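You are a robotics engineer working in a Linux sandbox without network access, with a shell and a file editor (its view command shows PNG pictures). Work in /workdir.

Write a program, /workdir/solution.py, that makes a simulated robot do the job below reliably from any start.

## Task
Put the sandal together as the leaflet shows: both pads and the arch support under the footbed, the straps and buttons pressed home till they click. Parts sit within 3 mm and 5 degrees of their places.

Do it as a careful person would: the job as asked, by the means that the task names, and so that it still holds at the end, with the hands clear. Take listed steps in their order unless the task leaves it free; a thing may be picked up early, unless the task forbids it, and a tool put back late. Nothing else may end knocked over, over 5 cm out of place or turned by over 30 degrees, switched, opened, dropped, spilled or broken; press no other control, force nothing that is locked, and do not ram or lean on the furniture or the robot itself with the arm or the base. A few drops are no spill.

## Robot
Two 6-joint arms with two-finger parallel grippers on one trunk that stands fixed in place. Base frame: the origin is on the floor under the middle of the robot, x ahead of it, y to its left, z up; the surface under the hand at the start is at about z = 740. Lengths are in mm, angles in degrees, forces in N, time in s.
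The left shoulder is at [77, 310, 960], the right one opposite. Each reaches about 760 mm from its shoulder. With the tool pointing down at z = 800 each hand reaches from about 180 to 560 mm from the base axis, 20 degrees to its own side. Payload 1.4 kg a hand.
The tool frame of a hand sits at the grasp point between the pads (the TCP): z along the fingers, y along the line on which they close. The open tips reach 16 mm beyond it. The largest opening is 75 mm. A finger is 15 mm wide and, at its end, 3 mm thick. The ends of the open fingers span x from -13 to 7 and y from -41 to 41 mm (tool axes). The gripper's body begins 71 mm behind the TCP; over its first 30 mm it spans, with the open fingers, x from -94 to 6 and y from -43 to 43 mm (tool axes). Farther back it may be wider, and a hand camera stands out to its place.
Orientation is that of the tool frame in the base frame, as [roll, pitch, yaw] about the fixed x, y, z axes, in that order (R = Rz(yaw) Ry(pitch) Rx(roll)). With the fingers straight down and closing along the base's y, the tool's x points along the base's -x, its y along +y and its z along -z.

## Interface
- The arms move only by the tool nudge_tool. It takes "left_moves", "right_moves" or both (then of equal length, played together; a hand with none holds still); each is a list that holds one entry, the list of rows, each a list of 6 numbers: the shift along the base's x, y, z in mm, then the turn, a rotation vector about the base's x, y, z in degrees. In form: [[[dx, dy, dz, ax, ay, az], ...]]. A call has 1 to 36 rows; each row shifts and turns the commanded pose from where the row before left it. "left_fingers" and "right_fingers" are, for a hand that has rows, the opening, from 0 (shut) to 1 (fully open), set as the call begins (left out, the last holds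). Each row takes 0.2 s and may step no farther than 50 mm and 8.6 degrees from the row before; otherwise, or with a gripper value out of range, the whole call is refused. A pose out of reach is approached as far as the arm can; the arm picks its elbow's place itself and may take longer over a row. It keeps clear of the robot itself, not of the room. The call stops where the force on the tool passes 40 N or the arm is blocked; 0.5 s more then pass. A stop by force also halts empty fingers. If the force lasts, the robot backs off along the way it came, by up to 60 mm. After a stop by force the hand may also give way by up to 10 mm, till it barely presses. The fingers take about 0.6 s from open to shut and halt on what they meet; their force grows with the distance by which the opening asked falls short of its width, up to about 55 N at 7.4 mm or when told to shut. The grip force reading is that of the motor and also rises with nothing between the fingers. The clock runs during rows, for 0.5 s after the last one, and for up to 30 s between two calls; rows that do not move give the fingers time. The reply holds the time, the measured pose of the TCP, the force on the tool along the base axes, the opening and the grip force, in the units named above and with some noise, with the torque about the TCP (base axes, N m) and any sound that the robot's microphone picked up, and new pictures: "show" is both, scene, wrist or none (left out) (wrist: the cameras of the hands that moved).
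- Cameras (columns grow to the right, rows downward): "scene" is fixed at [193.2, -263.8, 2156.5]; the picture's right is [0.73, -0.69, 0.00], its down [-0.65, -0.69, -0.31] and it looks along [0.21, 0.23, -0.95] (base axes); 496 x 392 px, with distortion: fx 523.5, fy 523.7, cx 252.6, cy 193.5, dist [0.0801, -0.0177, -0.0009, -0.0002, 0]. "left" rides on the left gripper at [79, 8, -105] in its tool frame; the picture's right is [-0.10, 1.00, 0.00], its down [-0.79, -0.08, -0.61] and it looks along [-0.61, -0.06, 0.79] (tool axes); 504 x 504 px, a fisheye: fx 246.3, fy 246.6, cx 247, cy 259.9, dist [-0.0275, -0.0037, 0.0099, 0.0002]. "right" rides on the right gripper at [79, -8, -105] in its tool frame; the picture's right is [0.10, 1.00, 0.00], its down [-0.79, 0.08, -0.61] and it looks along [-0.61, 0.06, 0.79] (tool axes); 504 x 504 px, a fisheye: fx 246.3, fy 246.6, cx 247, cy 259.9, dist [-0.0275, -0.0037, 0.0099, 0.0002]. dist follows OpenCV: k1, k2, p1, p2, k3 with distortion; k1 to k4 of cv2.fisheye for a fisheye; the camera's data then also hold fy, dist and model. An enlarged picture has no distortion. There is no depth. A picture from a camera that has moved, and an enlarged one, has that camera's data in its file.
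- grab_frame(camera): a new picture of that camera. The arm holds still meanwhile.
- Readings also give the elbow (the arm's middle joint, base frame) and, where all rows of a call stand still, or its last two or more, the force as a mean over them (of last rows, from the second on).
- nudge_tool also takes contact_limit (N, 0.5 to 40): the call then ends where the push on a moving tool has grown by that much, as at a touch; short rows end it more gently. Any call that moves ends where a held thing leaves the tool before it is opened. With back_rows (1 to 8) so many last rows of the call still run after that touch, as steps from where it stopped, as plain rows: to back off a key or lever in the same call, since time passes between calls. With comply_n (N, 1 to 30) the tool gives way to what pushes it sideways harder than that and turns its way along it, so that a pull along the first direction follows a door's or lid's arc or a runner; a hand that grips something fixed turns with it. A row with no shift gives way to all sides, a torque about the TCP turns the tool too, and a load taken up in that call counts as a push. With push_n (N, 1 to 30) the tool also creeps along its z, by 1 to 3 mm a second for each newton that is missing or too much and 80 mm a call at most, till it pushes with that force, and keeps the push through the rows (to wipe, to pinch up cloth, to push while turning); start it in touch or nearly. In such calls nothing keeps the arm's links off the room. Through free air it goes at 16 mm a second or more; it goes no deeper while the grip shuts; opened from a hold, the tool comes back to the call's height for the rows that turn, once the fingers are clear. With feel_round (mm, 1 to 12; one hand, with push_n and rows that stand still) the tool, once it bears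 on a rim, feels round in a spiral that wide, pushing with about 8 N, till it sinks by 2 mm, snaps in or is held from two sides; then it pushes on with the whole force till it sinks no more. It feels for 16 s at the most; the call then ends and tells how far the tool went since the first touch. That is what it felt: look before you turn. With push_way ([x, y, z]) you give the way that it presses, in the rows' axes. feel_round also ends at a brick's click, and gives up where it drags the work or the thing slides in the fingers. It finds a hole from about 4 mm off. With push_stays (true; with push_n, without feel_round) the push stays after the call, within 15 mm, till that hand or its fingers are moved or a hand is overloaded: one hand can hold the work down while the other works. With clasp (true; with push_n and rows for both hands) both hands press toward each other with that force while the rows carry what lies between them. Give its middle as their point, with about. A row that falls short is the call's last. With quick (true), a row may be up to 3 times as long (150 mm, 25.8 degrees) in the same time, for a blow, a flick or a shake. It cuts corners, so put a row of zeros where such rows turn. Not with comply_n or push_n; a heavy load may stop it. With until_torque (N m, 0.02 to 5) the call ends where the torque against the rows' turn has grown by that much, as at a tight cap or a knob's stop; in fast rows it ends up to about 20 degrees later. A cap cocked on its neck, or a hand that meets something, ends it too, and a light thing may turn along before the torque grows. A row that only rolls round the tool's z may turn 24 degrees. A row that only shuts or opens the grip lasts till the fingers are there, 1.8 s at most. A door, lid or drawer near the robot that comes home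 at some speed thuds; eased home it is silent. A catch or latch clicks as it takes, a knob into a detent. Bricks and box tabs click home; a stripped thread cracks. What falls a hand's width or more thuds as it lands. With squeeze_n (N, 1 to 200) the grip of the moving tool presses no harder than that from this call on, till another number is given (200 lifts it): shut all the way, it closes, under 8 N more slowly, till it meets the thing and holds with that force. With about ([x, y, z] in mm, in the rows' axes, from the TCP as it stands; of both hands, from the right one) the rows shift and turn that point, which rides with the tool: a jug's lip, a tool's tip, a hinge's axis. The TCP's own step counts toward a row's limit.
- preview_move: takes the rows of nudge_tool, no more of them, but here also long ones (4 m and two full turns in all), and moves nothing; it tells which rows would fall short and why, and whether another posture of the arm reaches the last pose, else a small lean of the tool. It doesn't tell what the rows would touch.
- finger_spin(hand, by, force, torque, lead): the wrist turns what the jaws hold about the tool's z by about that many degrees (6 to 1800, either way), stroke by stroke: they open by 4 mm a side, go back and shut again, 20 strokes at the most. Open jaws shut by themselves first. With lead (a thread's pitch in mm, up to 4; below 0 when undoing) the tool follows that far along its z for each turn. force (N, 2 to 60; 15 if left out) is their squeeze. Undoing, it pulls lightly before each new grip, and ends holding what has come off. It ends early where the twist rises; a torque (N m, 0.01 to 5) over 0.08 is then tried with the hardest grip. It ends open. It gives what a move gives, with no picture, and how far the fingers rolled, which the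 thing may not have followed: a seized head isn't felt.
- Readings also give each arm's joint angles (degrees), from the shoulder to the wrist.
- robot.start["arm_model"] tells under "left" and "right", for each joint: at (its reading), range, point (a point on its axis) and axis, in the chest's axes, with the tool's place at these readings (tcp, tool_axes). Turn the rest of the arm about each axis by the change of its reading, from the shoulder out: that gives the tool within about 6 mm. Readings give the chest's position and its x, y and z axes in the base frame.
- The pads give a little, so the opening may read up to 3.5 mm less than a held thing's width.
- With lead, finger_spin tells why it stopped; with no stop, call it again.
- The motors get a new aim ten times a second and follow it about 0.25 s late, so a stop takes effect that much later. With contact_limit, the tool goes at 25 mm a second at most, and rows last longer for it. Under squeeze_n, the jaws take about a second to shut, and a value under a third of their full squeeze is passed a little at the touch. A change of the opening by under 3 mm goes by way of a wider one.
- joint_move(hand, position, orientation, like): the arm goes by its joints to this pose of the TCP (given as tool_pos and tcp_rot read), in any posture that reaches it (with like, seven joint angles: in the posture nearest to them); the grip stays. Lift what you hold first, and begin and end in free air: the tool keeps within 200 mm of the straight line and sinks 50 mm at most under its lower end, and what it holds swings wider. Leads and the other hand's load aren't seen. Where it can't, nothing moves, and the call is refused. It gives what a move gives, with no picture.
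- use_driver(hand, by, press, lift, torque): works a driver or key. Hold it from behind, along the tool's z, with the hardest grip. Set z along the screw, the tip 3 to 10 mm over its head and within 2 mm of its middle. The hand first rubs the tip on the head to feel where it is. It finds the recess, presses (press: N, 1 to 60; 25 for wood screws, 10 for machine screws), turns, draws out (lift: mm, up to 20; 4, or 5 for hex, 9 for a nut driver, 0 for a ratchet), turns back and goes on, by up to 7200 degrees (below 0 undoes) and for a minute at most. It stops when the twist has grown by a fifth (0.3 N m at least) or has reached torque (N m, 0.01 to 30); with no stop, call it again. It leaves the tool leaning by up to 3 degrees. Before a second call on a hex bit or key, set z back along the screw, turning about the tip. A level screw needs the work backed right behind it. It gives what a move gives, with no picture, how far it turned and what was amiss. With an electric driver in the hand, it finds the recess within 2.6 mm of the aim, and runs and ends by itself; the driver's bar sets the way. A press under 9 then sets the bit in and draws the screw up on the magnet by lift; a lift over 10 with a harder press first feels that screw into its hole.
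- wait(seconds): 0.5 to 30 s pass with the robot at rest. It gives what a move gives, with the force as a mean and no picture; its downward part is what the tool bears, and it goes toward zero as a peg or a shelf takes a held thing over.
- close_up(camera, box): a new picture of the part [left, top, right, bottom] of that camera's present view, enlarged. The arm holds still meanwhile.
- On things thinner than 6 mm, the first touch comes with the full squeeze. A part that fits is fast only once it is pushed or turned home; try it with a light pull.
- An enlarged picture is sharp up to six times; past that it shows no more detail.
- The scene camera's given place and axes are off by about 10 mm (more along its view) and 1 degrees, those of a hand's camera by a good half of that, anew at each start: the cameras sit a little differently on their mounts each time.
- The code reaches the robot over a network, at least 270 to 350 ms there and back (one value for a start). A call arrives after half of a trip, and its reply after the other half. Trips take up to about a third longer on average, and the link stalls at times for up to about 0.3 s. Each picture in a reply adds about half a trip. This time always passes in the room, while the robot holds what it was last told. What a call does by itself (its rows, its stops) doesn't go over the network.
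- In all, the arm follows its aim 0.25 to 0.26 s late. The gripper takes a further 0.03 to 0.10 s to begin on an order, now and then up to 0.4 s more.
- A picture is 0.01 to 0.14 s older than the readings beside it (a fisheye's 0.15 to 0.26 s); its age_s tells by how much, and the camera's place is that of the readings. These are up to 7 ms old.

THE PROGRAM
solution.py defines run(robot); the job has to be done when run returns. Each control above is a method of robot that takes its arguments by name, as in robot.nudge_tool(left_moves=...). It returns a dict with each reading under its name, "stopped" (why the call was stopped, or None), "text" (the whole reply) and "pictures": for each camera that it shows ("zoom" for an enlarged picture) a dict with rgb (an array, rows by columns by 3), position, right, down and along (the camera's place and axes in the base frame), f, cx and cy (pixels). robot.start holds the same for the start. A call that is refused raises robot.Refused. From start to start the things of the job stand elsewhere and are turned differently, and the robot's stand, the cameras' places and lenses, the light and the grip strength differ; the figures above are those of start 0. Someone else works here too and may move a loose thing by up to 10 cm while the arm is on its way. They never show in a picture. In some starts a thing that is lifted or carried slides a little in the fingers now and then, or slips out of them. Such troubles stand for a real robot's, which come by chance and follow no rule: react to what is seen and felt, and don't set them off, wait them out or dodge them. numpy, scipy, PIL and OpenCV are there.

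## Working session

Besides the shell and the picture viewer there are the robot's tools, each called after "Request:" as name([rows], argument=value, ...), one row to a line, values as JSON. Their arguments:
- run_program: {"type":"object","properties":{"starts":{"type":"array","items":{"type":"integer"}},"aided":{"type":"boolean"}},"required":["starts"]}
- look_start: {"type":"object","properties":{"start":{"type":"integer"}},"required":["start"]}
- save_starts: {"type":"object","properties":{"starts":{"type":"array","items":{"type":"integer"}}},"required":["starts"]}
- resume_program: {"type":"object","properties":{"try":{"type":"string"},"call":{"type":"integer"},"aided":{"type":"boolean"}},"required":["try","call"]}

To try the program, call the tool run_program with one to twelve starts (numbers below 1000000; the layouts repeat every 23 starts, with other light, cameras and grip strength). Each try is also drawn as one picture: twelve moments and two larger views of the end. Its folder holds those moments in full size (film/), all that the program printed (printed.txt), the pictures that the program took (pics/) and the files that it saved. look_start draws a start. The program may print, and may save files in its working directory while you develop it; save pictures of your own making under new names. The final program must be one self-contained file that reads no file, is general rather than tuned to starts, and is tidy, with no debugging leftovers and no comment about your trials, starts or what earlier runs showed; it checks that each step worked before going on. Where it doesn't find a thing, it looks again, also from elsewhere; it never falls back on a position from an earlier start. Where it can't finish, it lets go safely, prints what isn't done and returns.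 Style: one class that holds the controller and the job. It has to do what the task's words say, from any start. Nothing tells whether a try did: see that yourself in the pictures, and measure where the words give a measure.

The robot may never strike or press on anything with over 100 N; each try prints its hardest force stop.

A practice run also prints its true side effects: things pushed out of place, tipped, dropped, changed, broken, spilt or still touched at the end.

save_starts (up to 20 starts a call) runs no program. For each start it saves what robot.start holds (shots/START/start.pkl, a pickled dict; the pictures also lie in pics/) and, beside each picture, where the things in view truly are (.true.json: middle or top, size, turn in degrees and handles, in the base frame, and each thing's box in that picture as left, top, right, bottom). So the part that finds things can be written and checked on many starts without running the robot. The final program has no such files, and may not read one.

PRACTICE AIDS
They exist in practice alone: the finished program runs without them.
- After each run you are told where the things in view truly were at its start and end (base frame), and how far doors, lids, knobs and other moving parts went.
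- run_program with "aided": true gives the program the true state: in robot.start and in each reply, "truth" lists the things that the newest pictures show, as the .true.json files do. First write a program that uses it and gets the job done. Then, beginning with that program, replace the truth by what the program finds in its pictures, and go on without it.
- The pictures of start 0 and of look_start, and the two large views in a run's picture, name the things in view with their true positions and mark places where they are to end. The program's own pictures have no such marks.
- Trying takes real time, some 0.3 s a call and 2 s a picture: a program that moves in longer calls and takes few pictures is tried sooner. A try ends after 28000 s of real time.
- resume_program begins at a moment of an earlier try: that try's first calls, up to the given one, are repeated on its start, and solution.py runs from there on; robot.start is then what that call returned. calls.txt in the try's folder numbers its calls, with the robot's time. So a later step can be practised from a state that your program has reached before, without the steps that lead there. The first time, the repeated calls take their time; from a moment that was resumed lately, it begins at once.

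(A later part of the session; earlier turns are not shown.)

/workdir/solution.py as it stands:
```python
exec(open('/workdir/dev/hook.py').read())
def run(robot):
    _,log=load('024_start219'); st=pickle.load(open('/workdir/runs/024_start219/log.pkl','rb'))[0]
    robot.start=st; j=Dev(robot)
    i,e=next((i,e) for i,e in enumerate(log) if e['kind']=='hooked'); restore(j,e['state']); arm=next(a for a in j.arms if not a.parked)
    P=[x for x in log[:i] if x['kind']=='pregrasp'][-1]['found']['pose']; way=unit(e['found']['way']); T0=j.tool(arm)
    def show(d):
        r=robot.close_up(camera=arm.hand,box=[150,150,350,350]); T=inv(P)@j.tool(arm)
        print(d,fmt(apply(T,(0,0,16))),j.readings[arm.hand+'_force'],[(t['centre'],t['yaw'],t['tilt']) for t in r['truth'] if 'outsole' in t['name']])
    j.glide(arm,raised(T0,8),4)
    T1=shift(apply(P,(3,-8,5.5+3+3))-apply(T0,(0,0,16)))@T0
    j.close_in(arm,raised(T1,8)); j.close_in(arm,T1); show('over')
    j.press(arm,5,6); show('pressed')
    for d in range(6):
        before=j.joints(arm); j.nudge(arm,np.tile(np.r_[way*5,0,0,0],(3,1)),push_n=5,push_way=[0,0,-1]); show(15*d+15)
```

View /workdir/pics/a.png

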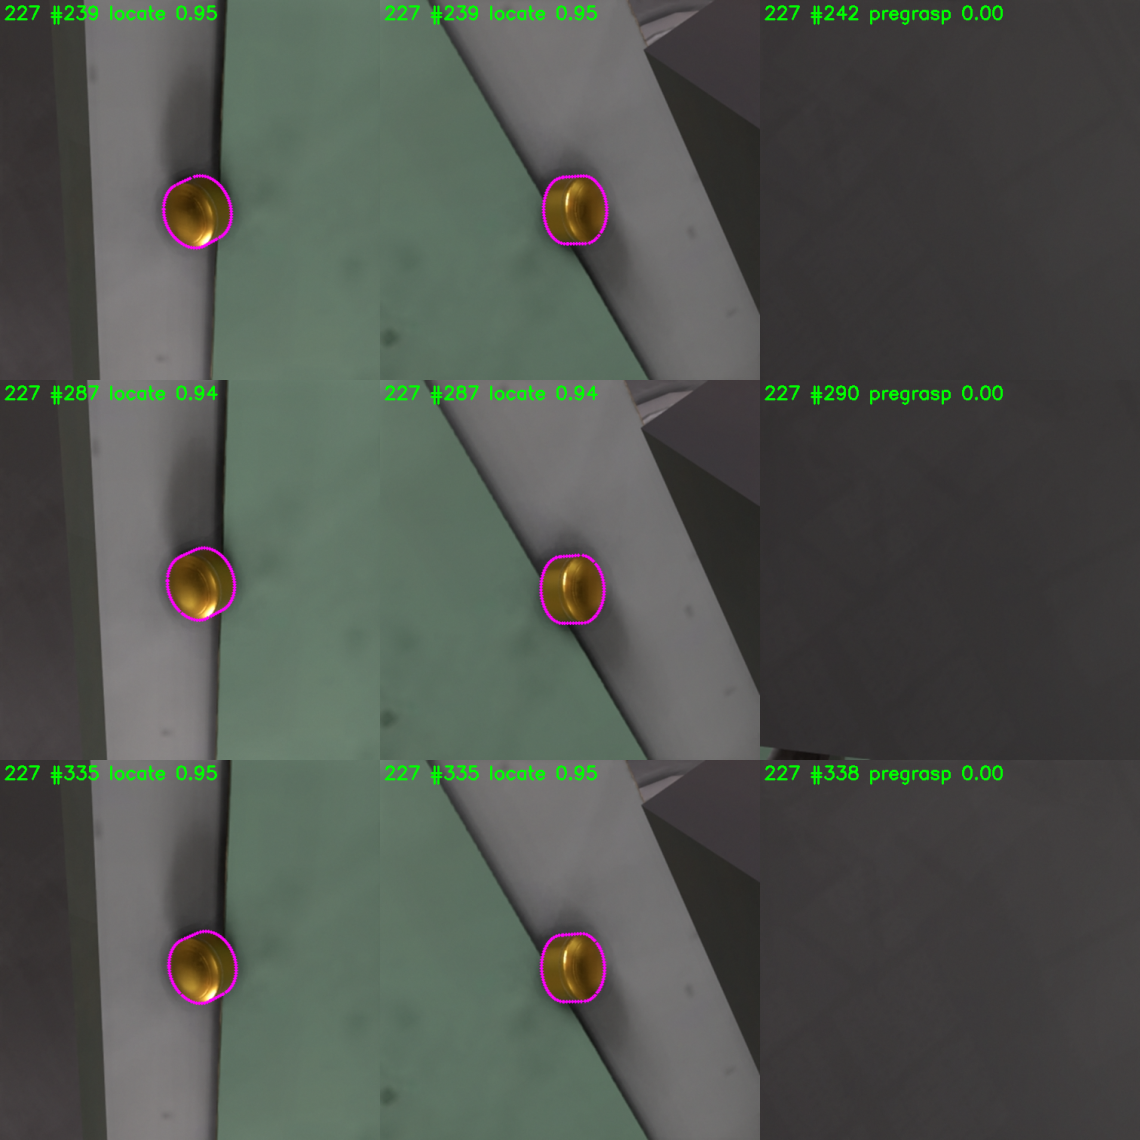

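```bash
cd /workdir && cp dev/sol_main.py solution.py && wc -l src/*.py && cat dev/sol_main.py && cat src/10_geom.py src/20_solid.py
```

```text
  145 src/10_geom.py
  176 src/20_solid.py
  187 src/30_parts.py
  123 src/40_arm.py
  206 src/50_vision.py
   50 src/60_room.py
  894 src/70_job.py
 1781 total
exec(open('/workdir/dev/hook.py').read())
def run(robot):
    j=Dev(robot)
    try: j.run()
    finally: j.dump()
from types import SimpleNamespace as Record

import cv2
import numpy as np
from scipy.interpolate import CubicSpline
from scipy.linalg import block_diag
from scipy.optimize import least_squares
from scipy.spatial import cKDTree
from scipy.spatial.transform import Rotation

# ---------------------------------------------------------------- rigid motions (mm, degrees)

X, Y, Z = np.eye(3)
HANDS = ("left", "right")
TABLE = 740.0


def unit(v):
    v = np.asarray(v, float)
    return v / (np.linalg.norm(v, axis=-1, keepdims=True) + 1e-12)


def norm(v):
    return float(np.linalg.norm(v))


def shift(vector):
    """The 4x4 shift by a vector. This and the next helpers also take stacks."""
    vector = np.asarray(vector, float)
    T = np.tile(np.eye(4), vector.shape[:-1] + (1, 1))
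    T[..., :3, 3] = vector
    return T


def turn(vector):
    """The 4x4 turn about the origin by a rotation vector."""
    vector = np.asarray(vector, float)
    T = shift(vector * 0)
    T[..., :3, :3] = Rotation.from_rotvec(vector.reshape(-1, 3), degrees=True).as_matrix().reshape(vector.shape + (3,))
    return T


def about(axis, degrees):
    return turn(np.multiply.outer(degrees, axis))


def inv(T):
    out = shift(-np.einsum("...ji,...j->...i", T[..., :3, :3], T[..., :3, 3]))
    out[..., :3, :3] = np.swapaxes(T[..., :3, :3], -1, -2)
    return out


def apply(T, points):
    points = np.asarray(points, float)
    return points @ np.swapaxes(T[..., :3, :3], -1, -2) + (T[..., None, :3, 3] if points.ndim > 1 else T[..., :3, 3])


def moved(T, step):
    """T shifted by step[:3] and turned about its own origin by step[3:], in the outer axes."""
    step = np.asarray(step, float)
    out = turn(step[..., 3:]) @ T
    out[..., :3, 3] = T[..., :3, 3] + step[..., :3]
    return out


def gap(T, start):
    """The step that takes start to T."""
    R = (T @ inv(start))[..., :3, :3]
    turned = Rotation.from_matrix(R.reshape(-1, 3, 3)).as_rotvec(degrees=True).reshape(R.shape[:-1])
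    return np.concatenate([T[..., :3, 3] - start[..., :3, 3], turned], -1)


def frame(origin, x, y, z):
    T = shift(origin)
    T[:3, :3] = Rotation.from_matrix(np.array([x, y, z], float).T).as_matrix()
    return T


def raised(T, height):
    return shift(np.multiply.outer(height, Z)) @ T


def angle(a, b):
    return float(np.degrees(np.arccos(np.clip(unit(a) @ unit(b), -1, 1))))


def heading(v):
    return float(np.degrees(np.arctan2(v[1], v[0])))


def swing(a, b):
    """The shortest turn that takes direction a to direction b."""
    return turn(unit(np.cross(a, b)) * angle(a, b))


def down(yaw=0.0, lean=0.0):
    """A tool that points down, its camera looking toward yaw, its tips leaning that way by lean."""
    return turn(Z * yaw) @ turn(Y * (180 - lean))


# ---------------------------------------------------------------- cameras

def project(cam, points):
    """Pixels of points that are given in the camera's axes."""
    x, y, z = np.atleast_2d(points).T
    k = cam.get("dist")
    if cam.get("model") == "fisheye":
        r = np.hypot(x, y) + 1e-9
        t = np.arctan2(r, z)
        s = t * np.polyval([k[3], k[2], k[1], k[0], 1], t * t) / r
        x, y = x * s, y * s
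    else:
        z = np.maximum(z, 1e-3)
        x, y = x / z, y / z
        if k is not None:
            r2 = np.minimum(x * x + y * y, 2.0)
            s = np.polyval([k[4], k[1], k[0], 1], r2)
            x, y = (x * s + 2 * k[2] * x * y + k[3] * (r2 + 2 * x * x),
                    y * s + 2 * k[3] * x * y + k[2] * (r2 + 2 * y * y))
    return np.c_[cam["f"] * x + cam["cx"], cam.get("fy", cam["f"]) * y + cam["cy"]]


def rays(cam, pixels):
    """Directions, in the camera's axes, in which it sees these pixels."""
    pixels = np.atleast_2d(np.asarray(pixels, float))
    flat = (pixels - [cam["cx"], cam["cy"]]) / cam["f"]
    for _ in range(8):
        out = np.c_[flat, np.ones(len(flat))]
        if cam.get("model") == "fisheye":
            t = np.linalg.norm(flat, axis=1)
            out = np.c_[unit(flat) * np.sin(t)[:, None], np.cos(t)]
        flat = flat + (pixels - project(cam, out)) / cam["f"]
    return unit(out)


def camera_pose(cam):
    return frame(cam["position"], cam["right"], cam["down"], cam["along"])


def sample(image, pixels):
    """Interpolated values of an image at an (n, m, 2) array of pixels."""
    return cv2.remap(image, pixels.astype(np.float32), None, cv2.INTER_LINEAR,
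                     borderMode=cv2.BORDER_REPLICATE)


# ---------------------------------------------------------------- solids and their outlines

def loft(rings, caps=(True, True), sign=1, crease=None, vagueness=0.0, recess=False):
    """A skin through rings of equally many points, as vertices, triangles and edges.

    sign tells whether the skin shows more (1) or less (-1) of the part's tint than what lies
    beyond its edges, 2 that it differs in brightness either way, and 0 that it only hides things.
    A recess begins at its rim and is seen from inside. The edges of ring number crease count
    even where they are no silhouette, in searches that reach farther than their vagueness.
    """
    rings = np.asarray(rings, float)
    r, n = rings.shape[:2]
    V = rings.reshape(-1, 3)
    at = np.arange(r * n).reshape(r, n)
    after = np.roll(at, -1, 1)
    quads = np.stack([at[:-1], after[:-1], after[1:], at[1:]], -1)
    normal = unit(np.cross(V[quads[..., 2]] - V[quads[..., 0]], V[quads[..., 3]] - V[quads[..., 1]]))
    middle = V[quads].mean(2)
    ends = [unit(np.cross(V[at[k]], V[after[k]]).sum(0)) for k in (0, -1)]
    along = np.sign(ends[0] @ (rings[1].mean(0) - rings[0].mean(0))) or 1.0
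    side = -along if recess else along
    first = np.tile(-ends[0] * along, (1, n, 1))
    last = np.tile(ends[1] * side, (1, n, 1))
    normals = np.concatenate([first, normal * side, last])
    inward = [rings[k] + np.cross(ends[k], V[after[k]] - rings[k]) * s for k, s in ((0, 1 - 2 * recess), (-1, 1))]
    middles = np.concatenate([inward[0][None], middle, inward[1][None]])

    def pairs(faces):
        return np.concatenate([np.stack([faces[:-1], faces[1:]], 2).reshape(-1, 2, 3),
                               np.stack([np.roll(faces[1:-1], 1, 1), faces[1:-1]], 2).reshape(-1, 2, 3)])

    edges = np.concatenate([np.stack([at, after], -1).reshape(-1, 2), np.stack([at[:-1], at[1:]], -1).reshape(-1, 2)])
    way = unit(V[edges[:, 1]] - V[edges[:, 0]])[:, None]
    into = pairs(middles) - V[edges[:, :1]]
    into = unit(into - way * (into * way).sum(-1, keepdims=True))
    quads = quads.reshape(-1, 4)
    triangles = [quads[:, :3], quads[:, [0, 2, 3]]]
    i = np.arange(n // 2)
    for k, cap in zip((0, -1), caps):
        if cap and not recess:
            triangles += [at[k][np.c_[i, i + 1, n - 1 - i]], at[k][np.c_[i + 1, n - 2 - i, n - 1 - i]]]
    creased = np.full(len(edges), np.inf)
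    if crease is not None:
        creased[at[crease]] = vagueness
    signs = np.full(len(edges), sign)
    if recess:
        signs[(r - 1) * n:] = 0
    return Record(V=V, triangles=np.concatenate(triangles), edges=edges, normals=pairs(normals), into=into,
                  crease=creased, sign=signs)


def joined(shapes):
    first = np.cumsum([0] + [len(shape.V) for shape in shapes])
    return Record(**{key: np.concatenate([getattr(shape, key) + k if key in ("triangles", "edges") else getattr(shape, key)
                                          for shape, k in zip(shapes, first)]) for key in vars(shapes[0])})


def solid(tint, *lofts):
    """Lofts joined to a shape of one tint, which weighs the logarithms of red, green and blue."""
    shape = joined(lofts)
    shape.tint = np.tile(np.float32(tint), (len(shape.edges), 1))
    return shape


def placed(T, shape):
    R = T[:3, :3].T
    return Record(**{**vars(shape), "V": apply(T, shape.V), "normals": shape.normals @ R, "into": shape.into @ R})


def prism(outline, levels, **options):
    """A loft of a counter-clockwise outline, drawn in by inset at each (z, inset) of levels."""
    ahead = unit(np.roll(outline, -1, 0) - outline)
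    both = ahead + np.roll(ahead, 1, 0)
    inward = both[:, ::-1] * [-1, 1] / (both * ahead).sum(1, keepdims=True)
    return loft([np.c_[outline + inward * inset, np.full(len(outline), z)] for z, inset in levels], **options)


def circle(radius, centre=(0, 0), n=32):
    a = np.arange(n) * 2 * np.pi / n
    return np.c_[np.cos(a), np.sin(a)] * radius + centre


def oblong(length, width, radius=0.0, centre=(0, 0)):
    corners = np.array([(1, 1), (-1, 1), (-1, -1), (1, -1)]) * (np.array([length, width]) / 2 - radius)
    a = np.radians(np.arange(4)[:, None] * 90 + np.linspace(0, 90, 6 if radius else 1))
    return (corners[:, None] + radius * np.stack([np.cos(a), np.sin(a)], -1)).reshape(-1, 2) + centre


def smooth(points, pieces):
    """A closed spline through points."""
    points = np.vstack([points, points[:1]])
    s = np.r_[0, np.cumsum(np.linalg.norm(np.diff(points, axis=0), axis=1) ** 0.5)]
    at = np.interp(np.arange((len(s) - 1) * pieces) / pieces, np.arange(len(s)), s)
    return CubicSpline(s, points, bc_type="periodic")(at)


def skin(shape, spacing=1.3):
    """Points spread evenly over a shape, in random order."""
    chance = np.random.default_rng(0)
    corners = shape.V[shape.triangles]
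    area = np.linalg.norm(np.cross(corners[:, 1] - corners[:, 0], corners[:, 2] - corners[:, 0]), axis=1) / 2
    picked = chance.choice(len(area), min(int(area.sum() / spacing ** 2), 30000), p=area / area.sum())
    return np.einsum("nk,nkj->nj", chance.dirichlet([1, 1, 1], len(picked)), corners[picked])


def hidden(points, triangles, margin=0.8):
    """Which points lie behind one of the triangles; all is given in a camera's axes."""
    out = np.zeros(len(points), bool)
    triangles = triangles[(triangles[..., 2] > 5).all(1)]
    flat = triangles[..., :2] / triangles[..., 2:]
    p = points[:, :2] / np.maximum(points[:, 2:], 1)
    low, high = flat.min(1), flat.max(1)
    i, j = np.nonzero((p[:, :1] >= low[:, 0]) & (p[:, :1] <= high[:, 0]) & (p[:, 1:] >= low[:, 1]) & (p[:, 1:] <= high[:, 1]))
    d = flat[j] - p[i, None]
    w = d[:, [1, 2, 0], 0] * d[:, [2, 0, 1], 1] - d[:, [1, 2, 0], 1] * d[:, [2, 0, 1], 0]
    w = w / (w.sum(1, keepdims=True) + 1e-15)
    nearness = (w / triangles[j, :, 2]).sum(1)
    out[i[(w > 0).all(1) & (nearness * (points[i, 2] - margin) > 1)]] = True
    return out


def contour(shape, T, view, count=260, reach=1.0):
    """Points on the visible edges of a shape whose pose is T in the axes of the view's camera."""
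    a, b = shape.V[shape.edges[:, 0]], shape.V[shape.edges[:, 1]]
    front = (shape.normals * (inv(T)[:3, 3] - a)[:, None]).sum(-1) > 0
    e = np.flatnonzero(((front[:, 0] != front[:, 1]) | ((shape.crease < reach) & front.all(1))) & (shape.sign != 0))
    size = np.array(view.cam["rgb"].shape[1::-1])
    ends = [np.clip(project(view.cam, apply(T, p[e])), 0, size) for p in (a, b)]
    run = np.r_[0, np.cumsum(np.linalg.norm(ends[0] - ends[1], axis=1))]
    s = np.arange(0.7, run[-1], max(1.5, run[-1] / count))
    k = np.searchsorted(run, s) - 1
    t, e = ((s - run[k]) / (run[k + 1] - run[k]))[:, None], e[k]
    P = a[e] + t * (b[e] - a[e])
    seen = apply(T, P)
    u = project(view.cam, seen)
    along = unit(project(view.cam, apply(T, P + 0.1 * unit(b[e] - a[e]))) - u)
    inside = project(view.cam, apply(T, P + 0.1 * shape.into[e, 1 - front[e, 0]])) - u
    n = along[:, ::-1] * [1, -1]
    n *= -np.sign((n * inside).sum(1, keepdims=True))
    keep = (u > 3).all(1) & (u < size - 4).all(1) & (seen[:, 2] > 10)
    if keep.any():
        beside = rays(view.cam, u + n * view.cam["f"] * 0.25 / np.maximum(seen[:, 2:], 10))
        keep &= ~hidden(beside * np.linalg.norm(seen, axis=1, keepdims=True), apply(T, shape.V)[shape.triangles])
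        for other in view.blockers:
            keep &= ~hidden(seen, other, 0.3)
        if view.mask is not None:
            col, row = np.clip(u, 0, size - 1).astype(int).T
            keep &= view.mask[row, col] == 0
    return Record(P=P[keep], u=u[keep], n=n[keep], sign=shape.sign[e][keep], tint=shape.tint[e][keep])


def find_edges(view, outline, reach):
    """How far out along each normal the picture has the edge, and how clear that is (0 to 1)."""
    s = np.arange(-reach - 3, reach + 3.1, 0.5)
    along = outline.n[:, ::-1] * [1, -1]
    line = outline.u[:, None] + outline.n[:, None] * s[:, None]
    rgb = np.mean([sample(view.rgb, line + along[:, None] * d) for d in (-1, 0, 1)], 0)
    change = np.log((rgb[:, 4:-8] + 6) / (rgb[:, 8:-4] + 6))
    fall, sign = (change * outline.tint[:, None]).sum(-1), outline.sign[:, None]
    fall = np.where(sign == 2, np.abs(change.mean(-1)), fall * sign)
    fall = np.minimum(fall, 0.35 + 0.3 * fall)
    best = np.argmax(fall * (1 - 0.6 * (s[6:-6] / (reach + 0.5)) ** 2), 1)
    rows = np.arange(len(best))[:, None]
    near = rgb[rows, best[:, None] + np.arange(13)]
    mix = (near * (near[:, 1:4].mean(1) - near[:, 9:12].mean(1))[:, None]).sum(-1)
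    slope = np.maximum(mix[:, 2:-4] - mix[:, 4:-2], 0)
    slope = np.maximum(slope - 0.4 * slope.max(1, keepdims=True), 1e-9)
    offset = s[best + 6] + (slope * np.arange(-1.5, 1.6, 0.5)).sum(1) / slope.sum(1)
    return offset, np.clip((fall[rows[:, 0], best] - 0.03) / 0.15, 0, 1)


def make_view(cam, pose, blockers=(), mask=None):
    """A picture with its camera's pose, and what hides things in it (triangles or a mask)."""
    return Record(cam=cam, pose=pose, rgb=cam["rgb"], blockers=list(blockers), mask=mask)
```

```bash
cd /workdir && cat src/30_parts.py src/40_arm.py
```

```text
# ---------------------------------------------------------------- the parts and what stands about them

# A part's origin lies in the middle of its underside. The outsole's x axis points to the toe.
SOLE_EDGE = smooth([
    (-131.9, 0.6), (-130.5, -10.1), (-125.8, -20.3), (-116.6, -29.6), (-103.9, -35.0), (-89.0, -37.7),
    (-71.6, -38.5), (-51.9, -38.4), (-32.1, -39.1), (-22.2, -40.8), (-17.9, -45.3), (-16.2, -49.8),
    (-13.0, -52.0), (3.6, -51.9), (7.2, -50.2), (12.3, -47.4), (19.6, -48.1), (24.9, -51.2), (27.8, -56.5),
    (30.7, -58.2), (47.2, -58.4), (50.6, -56.9), (54.1, -52.6), (61.6, -50.3), (67.8, -50.5), (71.6, -52.9),
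    (75.2, -54.4), (92.4, -54.3), (94.7, -52.0), (95.6, -40.9), (100.1, -34.9), (111.3, -26.0), (122.5, -14.2),
    (129.1, -2.5), (131.1, 8.0), (129.7, 18.0), (123.8, 28.6), (112.2, 38.5), (100.9, 44.9), (96.5, 49.1),
    (94.8, 55.4), (91.8, 58.0), (75.5, 57.9), (71.8, 56.3), (67.4, 52.2), (60.1, 51.0), (54.1, 51.9),
    (50.2, 55.2), (46.6, 56.1), (29.9, 55.9), (27.3, 52.3), (27.0, 43.5), (22.7, 37.2), (16.5, 34.2),
    (11.1, 33.5), (7.0, 35.2), (3.2, 36.4), (-13.6, 36.4), (-16.1, 34.4), (-18.5, 29.9), (-23.0, 26.6),
    (-29.0, 25.7), (-41.2, 28.4), (-56.1, 31.7), (-71.0, 34.8), (-85.7, 36.3), (-99.2, 35.5), (-110.3, 32.9),
    (-119.6, 27.4), (-126.5, 19.5), (-130.5, 10.5)], 2)
CAVITY_EDGE = smooth([
    (-127.3, 0.6), (-126.1, -9.2), (-121.0, -19.4), (-110.0, -28.2), (-91.4, -33.0), (-71.6, -34.2),
    (-51.8, -34.1), (-32.1, -34.9), (-17.3, -36.2), (-0.1, -39.4), (17.2, -43.1), (34.5, -46.2), (51.7, -47.1),
    (69.0, -44.2), (86.5, -37.6), (103.6, -26.6), (118.4, -12.1), (126.9, 8.0), (119.7, 26.5), (104.6, 37.9),
    (87.4, 44.5), (70.0, 46.7), (52.6, 45.5), (35.5, 39.0), (17.9, 29.8), (0.4, 23.4), (-16.7, 20.4),
    (-31.5, 21.7), (-51.3, 26.2), (-71.0, 30.3), (-90.7, 31.9), (-108.9, 28.6), (-119.6, 21.3), (-125.5, 11.5)], 3)
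HEEL_POCKET, BALL_POCKET, ARCH_POCKET = (-89.4, 0.1), (57.2, 0.1), (-16.6, -7.9)
TOE_SLOTS, MIDDLE_SLOTS, INSTEP_SLOTS = (83.1, 1.7, 100), (39.2, -1.1, 102), (-4.7, -7.7, 76)  # x, y, span
POCKET_FLOOR, SLOT_FLOOR, CAVITY_FLOOR, RIM = 5.5, 9.0, 11.0, 19.0
BOARD_TOP, SOCKET_TOP = TABLE + 9, TABLE + 20
BRIGHT, YELLOWISH, REDDISH, BLUISH = (1 / 3, 1 / 3, 1 / 3), (0.5, 0.5, -1), (1, -0.6, -0.4), (-1, 0, 1)
WARM, GREENISH, WHITISH = (1, 0, -1), (-0.75, 1.5, -0.75), (0, 0, 1)
LEEWAY = 10.0  # by which the fingers open wider than a part
PAD_MIDDLE = np.array([1.0, 0, 10])
LEANS = np.arange(-37.5, 38, 7.5)
STEEP = np.array([-60, -52.5, -45, 45, 52.5, 60])
ALL_ROUND = np.arange(-180, 180, 7.5)


def grips(place, leans, width, seating=0.0, sides=(0,), depth=0.0, skews=(0, 0), rise=0.0):
    """Grips that close along the y axis of the frame place and come down its z axis, leaning.

    width is the part's there, and seating the cost of seating the part so held. The hand may come
    askew, turned about z and x by up to skews; the part then comes round as the fingers shut.
    Tilted about x, the hand stays higher by rise for each degree.
    """
    yaws, tilts = (np.unique(np.linspace(-limit, limit, 7)) for limit in skews)
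    slants = [(raised(about(Z, yaw) @ about(X, tilt), rise * abs(tilt)), (yaw / 8) ** 2 + (tilt / (0.4 * skews[1] + 1)) ** 2) for yaw in yaws for tilt in tilts]
    tools = [(about(Z, side) @ about(Y, 180 - lean) @ shift(depth * Z - PAD_MIDDLE), lean) for side in sides for lean in leans]
    return [Record(pose=place @ tool, width=width, seating=seating + (lean / 20) ** 2,
                   ways=[(place @ slant @ tool, cost + 4 * (cost > 1e-6)) for slant, cost in slants]) for tool, lean in tools]


def ways_to_grip(points, holds):
    """How a hand may come to each of the holds, centred on the part's points between its fingers and clear of all others."""
    tree, out = cKDTree(points), []
    for k, hold in enumerate(holds):
        for T, cost in hold.ways:
            x, y, z = apply(inv(T), points).T
            y = y[(z < 17) & (x < 9.5) & (x > 0.86 * z - 18) & (np.abs(y) < hold.width / 2 + 22)]
            T, opening = T @ shift(Y * (y.max() + y.min()) / 2), min(np.ptp(y) + LEEWAY, FULL_OPENING)
            hand = np.vstack([apply(T @ shift(-Z * back), HAND + OPENS * opening) for back in (0, 6, 15)])
            if opening - np.ptp(y) > 5.5 and tree.query(hand, distance_upper_bound=5)[0].min() > 2.5:
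                out.append((k, T, opening, cost + (LEEWAY - opening + np.ptp(y)) ** 2 / 4))
    return out


def hooks(right, left, height, dip):
    """Poses of shut fingers from which they can draw a sole sideways, to its right or left; those directions; and costs.

    The tips stand level with the sole's centre of mass, at these values of y, and bear down by dip as they draw.
    The more the fingers slope, the sooner they ride up.
    """
    poses, ways, costs = map(np.array, zip(*(
        (shift((7, y, height)) @ down(side * 90 + yaw, lean) @ about(Z, roll) @ shift(-16 * Z), -side * Y, ((lean + abs(roll) / 6) / 15) ** 2)
        for side, y in ((1, right), (-1, left)) for yaw in range(-30, 31, 15) for lean in range(8, 45, 6) for roll in (-90, 0, 90))))
    return Record(poses=poses, ways=ways, costs=costs, dip=dip)


def make_part(name, colour, shape, folds=1, holds=(), seat=(0, 0, 0), entry=0.0, rests=(), bulk=None, **more):
    """folds tells the symmetry about z, entry how far the part sinks into its seat on the outsole,
    and rests by which turns it may lie other than upright. Its top is what shows of it when it is seated."""
    points = skin(bulk or shape)
    middle = (points.min(0) + points.max(0)) / 2
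    lying = [shift(np.r_[-apply(T, middle)[:2], -apply(T, shape.V)[:, 2].min()]) @ T for T in turn([np.zeros(3), *rests])]
    sunk = max(min(entry, RIM - seat[2]), 0)
    top = Record(**{**vars(shape), "V": np.maximum(shape.V, [-np.inf, -np.inf, sunk]),
                    "sign": shape.sign * (shape.V[shape.edges, 2].max(1) >= sunk)})
    part = Record(name=name, colour=colour, shape=shape, top=top, skin=points, middle=middle, rests=np.array(lying),
                  radius=np.linalg.norm(points - middle, axis=1).max(), folds=about(Z, np.arange(folds) * 360 / folds),
                  seat=shift(seat), entry=entry, pose=None, seated=False, missed=[], **{"clicks": False, "hooks": None, "tolerance": 1.0, "covers": (), **more})
    if holds:
        numbers, poses, openings, costs = map(np.array, zip(*ways_to_grip(points, holds)))
        used, numbers = np.unique(numbers, return_inverse=True)
        part.grips, part.widths, part.seating = (np.array([getattr(holds[k], key) for k in used]) for key in ("pose", "width", "seating"))
        part.ways = Record(grip=numbers, poses=poses, openings=openings, costs=costs)
    return part


def make_outsole():
    lofts = [prism(SOLE_EDGE, [(0, 0), (RIM - 1.8, 0), (RIM, 1.8)], caps=(False, False), sign=-1),
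             prism(CAVITY_EDGE, [(RIM, -1.8), (RIM - 1.8, 0), (CAVITY_FLOOR, 0)], recess=True, crease=1)]
    for edge in circle(17.6, HEEL_POCKET), circle(21.6, BALL_POCKET), oblong(67.2, 23.4, 9.6, ARCH_POCKET):
        lofts.append(prism(edge, [(CAVITY_FLOOR, 0), (POCKET_FLOOR, 0)], recess=True, crease=0))
    for x, y, span in TOE_SLOTS, MIDDLE_SLOTS, INSTEP_SLOTS:
        lofts += [prism(oblong(14.8, 4.9, 0, (x, y + side * span / 2)), [(RIM, -1.7), (RIM - 1.7, 0), (SLOT_FLOOR, 0)],
                        recess=True, crease=1) for side in (-1, 1)]
    waist = [hold for x in (-33, -40) for hold in grips(shift((x, -6, 11)) @ about(Z, -6), LEANS, 66, 0, (0, 180), skews=(6, 6))]
    return make_part("outsole", "black", solid(BRIGHT, *lofts), 1, waist, hooks=hooks(-22, 7, CAVITY_FLOOR + 1.5, 6),
                     bulk=joined([prism(SOLE_EDGE, [(0, 0), (CAVITY_FLOOR, 0)]), *lofts[:2]]))


def make_pad(name, colour, tint, radius, pocket):
    shape = solid(tint, prism(circle(radius), [(0, 1), (1, 0), (12.5, 0), (14, 1.5)]))
    holds = grips(shift(Z * 12.5), LEANS, 2 * radius) + grips(shift(Z * 9), STEEP, 2 * radius, 10)
    return make_part(name, colour, shape, 24, holds, (*pocket, POCKET_FLOOR), CAVITY_FLOOR - POCKET_FLOOR, [90 * Y], tolerance=0.6)


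def make_arch():
    shape = solid(WHITISH, prism(oblong(66, 22.2, 9), [(0, 1.2), (1.2, 0), (12.5, 0), (14, 1.5)]))
    holds = grips(shift(Z * 13), LEANS, 22, skews=(27, 18)) + grips(shift(Z * 12.5) @ about(Z, 90), np.r_[LEANS, STEEP], 66, 6)
    return make_part("arch support", "white", shape, 2, holds, (*ARCH_POCKET, POCKET_FLOOR), CAVITY_FLOOR - POCKET_FLOOR, [90 * X], tolerance=0.6)


def make_footbed():
    shape = solid(WARM, prism(CAVITY_EDGE, [(0, 1.8), (1, 0.8), (16.4, 0.8), (18, 2.4)]))
    waist = grips(shift((-24, -7.4, 14)) @ about(Z, -4.8), LEANS, 54.2, 0, (0, 180), skews=(27, 9))
    return make_part("footbed", "tan", shape, 1, waist, (0, 0, CAVITY_FLOOR), RIM - CAVITY_FLOOR, hooks=hooks(54, -68, 7, 0),
                     covers=("heel pad", "arch support", "ball pad"))


def make_strap(name, colour, tint, slots, height, stud):
    """A band on two tabs, whose centre line is a superellipse that reaches this height."""
    half = slots[2] / 2
    a = np.linspace(0, np.pi / 2, 300)
    line = np.vstack([(half, 10), np.c_[half * np.cos(a) ** 0.685, 15 + (height - 15) * np.sin(a) ** 0.685]])
    run = np.r_[0, np.cumsum(np.linalg.norm(np.diff(line, axis=0), axis=1))]
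    line = np.column_stack([np.interp(np.linspace(0, run[-1], 13), run, column) for column in line.T])
    line = np.vstack([line, line[-2::-1] * [-1, 1]])
    normal = unit(np.gradient(line, axis=0))[:, ::-1] * [1, -1]
    normal[[0, -1]] = (1, 0), (-1, 0)
    outer = line + normal * 2.5
    inner = line - normal * (2.5 + 3.5 * np.maximum(0, 1 - np.abs(line[:, :1]) / 25))
    rings = [[(x, *p) for x, p in ((10, o), (11, o - n), (11, i + n), (10, i), (-10, i), (-11, i + n), (-11, o - n), (-10, o))]
             for o, i, n in zip(outer, inner, normal)]
    lofts = [loft(rings)] + [prism(oblong(14, 4, 0, (0, y)), [(0, 1.2), (1.2, 0), (10, 0)], caps=(True, False))
                             for y in (-half, half)]
    shape = solid(tint, *lofts)
    if stud:
        post = prism(circle(2.7, n=12), [(height + 2.5, 0), (height + 7.8, 0), (height + 9, 1.2)])
        shape = joined([shape, solid(YELLOWISH, post)])
    holds = grips(shift(Z * (height - 1.7)) @ about(Z, 90), LEANS, 22, depth=5, skews=(27, 33))
    for k in 2, 4, 6, 8:
        across = np.r_[0, normal[k]]
        place = frame((0, *line[k]), np.cross(across, X), across, X)
        holds += grips(place, ALL_ROUND[::1 if k < 5 else 2], 5, np.inf, (0, 180))
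    return make_part(name, colour, shape, 2, holds, (*slots[:2], SLOT_FLOOR), RIM - SLOT_FLOOR,
                     [90 * Y] if stud else [90 * Y, 180 * Y], clicks=True, covers=("footbed",), crown=height + 4.5)


def make_button(strap):
    shape = solid(YELLOWISH, prism(circle(10), [(12, 9), (11.5, 5.5), (10.4, 2.3), (9.4, 0.9), (8.2, 0), (0, 0)], crease=3, vagueness=1.2),
                  prism(circle(3.2, n=16), [(0, -1.1), (1.1, 0)], recess=True, crease=0, sign=2))
    holds = grips(shift(Z * 8), ALL_ROUND[np.abs(ALL_ROUND) < 50], 20, skews=(0, 27), rise=0.2) + grips(shift(Z * 8), ALL_ROUND[np.abs(ALL_ROUND) > 50], 20, np.inf)
    return make_part(f"button of the {strap.name}", "brass", shape, 24, holds, strap.seat[:3, 3] + Z * strap.crown,
                     4.5, [90 * Y, 180 * Y], clicks=True, covers=(strap.name,))


def make_steps():
    """The parts that go into the outsole, in the order of the leaflet."""
    middle = make_strap("middle strap", "white", WHITISH, MIDDLE_SLOTS, 63.2, True)
    instep = make_strap("instep strap", "blue", BLUISH, INSTEP_SLOTS, 77.5, True)
    return [make_pad("heel pad", "orange", WARM, 17, HEEL_POCKET), make_arch(),
            make_pad("ball pad", "yellow", YELLOWISH, 21, BALL_POCKET), make_footbed(),
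            make_strap("toe strap", "red", REDDISH, TOE_SLOTS, 50.1, False), middle, instep,
            make_button(middle), make_button(instep)]


def make_board():
    """The green top of a board."""
    return make_part("board", "green", solid(GREENISH, prism(oblong(277.6, 277.6), [(0, 0), (0.05, 0)])), 4)


def make_leaflet():
    """An A3 sheet that leans back from its lower edge, along x."""
    sheet = loft([[(x + back, y, z) for x, y, z in ((0, -210, 0), (0, 210, 0), (135, 210, 265), (135, -210, 265))]
                  for back in (0, 1)])
    side = np.linspace((5, 200, 6), (75, 200, 143), 8)
    return make_part("leaflet", "white", solid(BRIGHT, sheet),
                     border=np.vstack([np.linspace(side[0] * [1, -1, 1], side[0], 40), side, side * [1, -1, 1]]))


# ---------------------------------------------------------------- the arms

# An arm has the joints: azimuth, shoulder, elbow, wrist pitch, wrist side and roll.
AXES = np.array([Z, Y, Y, Y, X, Z])
LINKS = np.array([(0, 0, 0), (20, 0, 0), (0, 0, 264), (0, 0, 252.2), (0, 0, 73.7), (0, 0, 0), (43.9, 0, 166.8)])
LOW = np.array([-120, -60, 23, -74.2, -70, -118])
HIGH = np.array([120, 118, 155, 101.8, 70, 118])
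FRICTION = np.array([0.12, 0.36, 0.08, 0.55, 0.48, 0.6])  # how far a joint trails its command
RUN_UP = np.array([0.4, 1.0, 1.0, 1.2, 0.8, 0.8])

# An arm's errors, usual values and spreads: joint offsets, sag, pose of the base, place of the tool.
USUAL_ERRORS = np.r_[0, 0, 0, 0, 0, 0, 0, 0.13, 0.02, 0.72, 1.47, 0.28, 0, 0, -1, 0, -0.85, 0, 0, 0.3, -1.9]
ERROR_SPREAD = np.r_[0.8, 0.8, 1.1, 1.5, 2, 2.5, 0.01, 0.1, 0.15, 0.25, 0.3, 0.3, 5, 4, 2.5, 0.3, 0.3, 0.2, 0.7, 0.7, 1]


def chain(q):
    """The frames of the six joints and of the tool, in the axes of the arm's base."""
    q = np.asarray(q, float)
    frames = [np.eye(4)]
    for k in range(6):
        frames.append(frames[-1] @ shift(LINKS[k]) @ about(AXES[k], q[..., k]))
    return np.stack(frames[1:] + [frames[-1] @ shift(LINKS[6])], -3)


def joints_at(T):
    """The joint angles for a tool pose in the axes of the arm's base; out of reach, the elbow is straight."""
    x, y, z = np.moveaxis(apply(T, -LINKS[6]), -1, 0)
    azimuth = np.arctan2(y, x)
    c, s = np.cos(azimuth)[..., None], np.sin(azimuth)[..., None]
    out, across = c * T[..., 0, :3] + s * T[..., 1, :3], c * T[..., 1, :3] - s * T[..., 0, :3]
    pitch = np.arctan2(out[..., 2], T[..., 2, 2]) % (2 * np.pi)
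    upper, fore, wrist = LINKS[2:5, 2]
    r, z = np.hypot(x, y) - LINKS[1, 0] - wrist * np.sin(pitch), z - wrist * np.cos(pitch)
    elbow = np.arccos(np.clip((r * r + z * z - upper ** 2 - fore ** 2) / (2 * upper * fore), -1, 1))
    shoulder = np.arctan2(r, z) - np.arctan2(fore * np.sin(elbow), upper + fore * np.cos(elbow))
    return np.degrees(np.stack([azimuth, shoulder, elbow, pitch - shoulder - elbow,
                                -np.arcsin(np.clip(across[..., 2], -1, 1)),
                                np.arctan2(across[..., 0], across[..., 1])], -1))


def strain(q):
    """A cost that grows toward the joints' limits and is infinite past them."""
    spare = np.minimum(q - LOW, HIGH - q)
    return np.where(spare.min(-1) > 1, np.maximum(0, 1 - spare / [15, 15, 28, 15, 15, 20]) ** 2 @ [6, 6, 10, 6, 6, 6], np.inf)


def deflection(q, errors):
    """How far the true joint angles lie from those read: a constant and a sag under the hand's weight."""
    frames = chain(q)
    lever = apply(frames[..., 6, :, :], (-30, 0, -110))[..., None, :] - frames[..., :6, :3, 3]
    axes = np.einsum("...kij,kj->...ki", frames[..., :6, :3, :3], AXES)
    return errors[..., :6] + errors[..., 6:12] * np.cross(lever, axes)[..., 2] / 100


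def true_tool(base, q, errors):
    return moved(base, errors[..., 12:18]) @ chain(q + deflection(q, errors))[..., 6, :, :] @ shift(errors[..., 18:])


# ---------------------------------------------------------------- the hands (tool axes)

# Sections of a finger: z, x toward the camera, x away from it, and y of the outer and inner face past the opening.
FINGER = np.array([(16, 2.7, -1.2, 2.7, 0), (14.15, 7.3, -3.7, 2.2, -0.3), (8, 7.6, -9.5, 3.25, -0.3),
                   (0, 7.6, -16.3, 4.6, -0.3), (-8, 7.5, -23.4, 6.1, 0.1), (-16, 8, -30.5, 7.75, 0.6),
                   (-26, 8, -41, 12, 1), (-38, 8.1, -52, 16.9, 1.4), (-50, 9.5, -66, 21.5, 2)])
CAMERA_AT = np.array([79.2, 7.9, -104.8])
FULL_OPENING = 75.0


def finger_rings(width):
    return np.array([[[(x, side * (width / 2 + y), z) for x, y in ((near, inner), (near, outer), (far, (inner + outer) / 2), (far, inner))]
                      for z, near, far, outer, inner in FINGER] for side in (1, -1)])


def finger_shape(width):
    shape = solid(BRIGHT, *(loft(rings, sign=-1) for rings in finger_rings(width)))
    x, _, z = shape.V[shape.edges].min(1).T
    shape.sign[(z < -45) | ((z < -20) & (x < -20))] = 0
    return shape


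def box(low, high, spacing):
    """Points on the surface of a box."""
    axes = [np.linspace(a, b, max(2, round((b - a) / spacing) + 1)) for a, b in zip(low, high)]
    points = np.stack(np.meshgrid(*axes), -1).reshape(-1, 3)
    return points[((points == low) | (points == high)).any(1)]


def ball(radius):
    """Points on a sphere."""
    return unit(box((-1, -1, -1), (1, 1, 1), 1)) * radius


def hand_pieces(width):
    """Convex clouds of points that cover a hand: finger tips and roots, body, motor and camera."""
    rings = finger_rings(width)
    foot = np.array([(x, width / 2 + y, z) for x in (-96, 9) for y in (0, 27) for z in (-54, -68)])
    lens = [(x, y, z) for x, z in ((72, -112), (87, -99), (105, -116), (90, -130)) for y in (-20, 0, 20)]
    return [*rings[:, :6].reshape(2, -1, 3), *rings[:, 5:].reshape(2, -1, 3), foot, foot * [1, -1, 1],
            box((-94, -45, -95), (8, 45, -62), 30), box((-76, -30, -170), (-12, 30, -95), 30), np.array(lens)]


def hand_points():
    """Points on a shut hand, and which way each goes as it opens."""
    rings = finger_rings(0)[0]
    between = [(rings[k] + rings[k + 1]) / 2 for k in range(2, 8)]
    flanks = [(rings[k, [0, 1]] + rings[k, [3, 2]]) / 2 for k in range(3, 9)]
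    finger = np.vstack([*rings, *between, *flanks, box((-96, 0, -56), (9, 27, -54), 22)[::2]])
    body = np.vstack([box((-94, -45, -95), (8, 45, -62), 24), *hand_pieces(0)[-2:]])
    return np.vstack([finger, finger * [1, -1, 1], body]), np.repeat([Y, -Y, 0 * Y], [len(finger)] * 2 + [len(body)], 0) / 2


def arm_balls(frames):
    """The middles of balls that cover an arm from the shoulder to the wrist."""
    shoulder, elbow, wrist, middle = (frames[..., k, None, :3, 3] for k in (1, 2, 3, 4))
    t = np.linspace(0, 1, 6)[:-1, None]
    return np.concatenate([shoulder + (elbow - shoulder) * t, elbow + (wrist - elbow) * t, wrist, middle], -2)


HAND, OPENS = hand_points()
ARM_RADIUS = 48
CHEST = np.array([(-100, -442, -150), (160, 442, -105)])  # the plate that bears the arms, from the chest's origin
```

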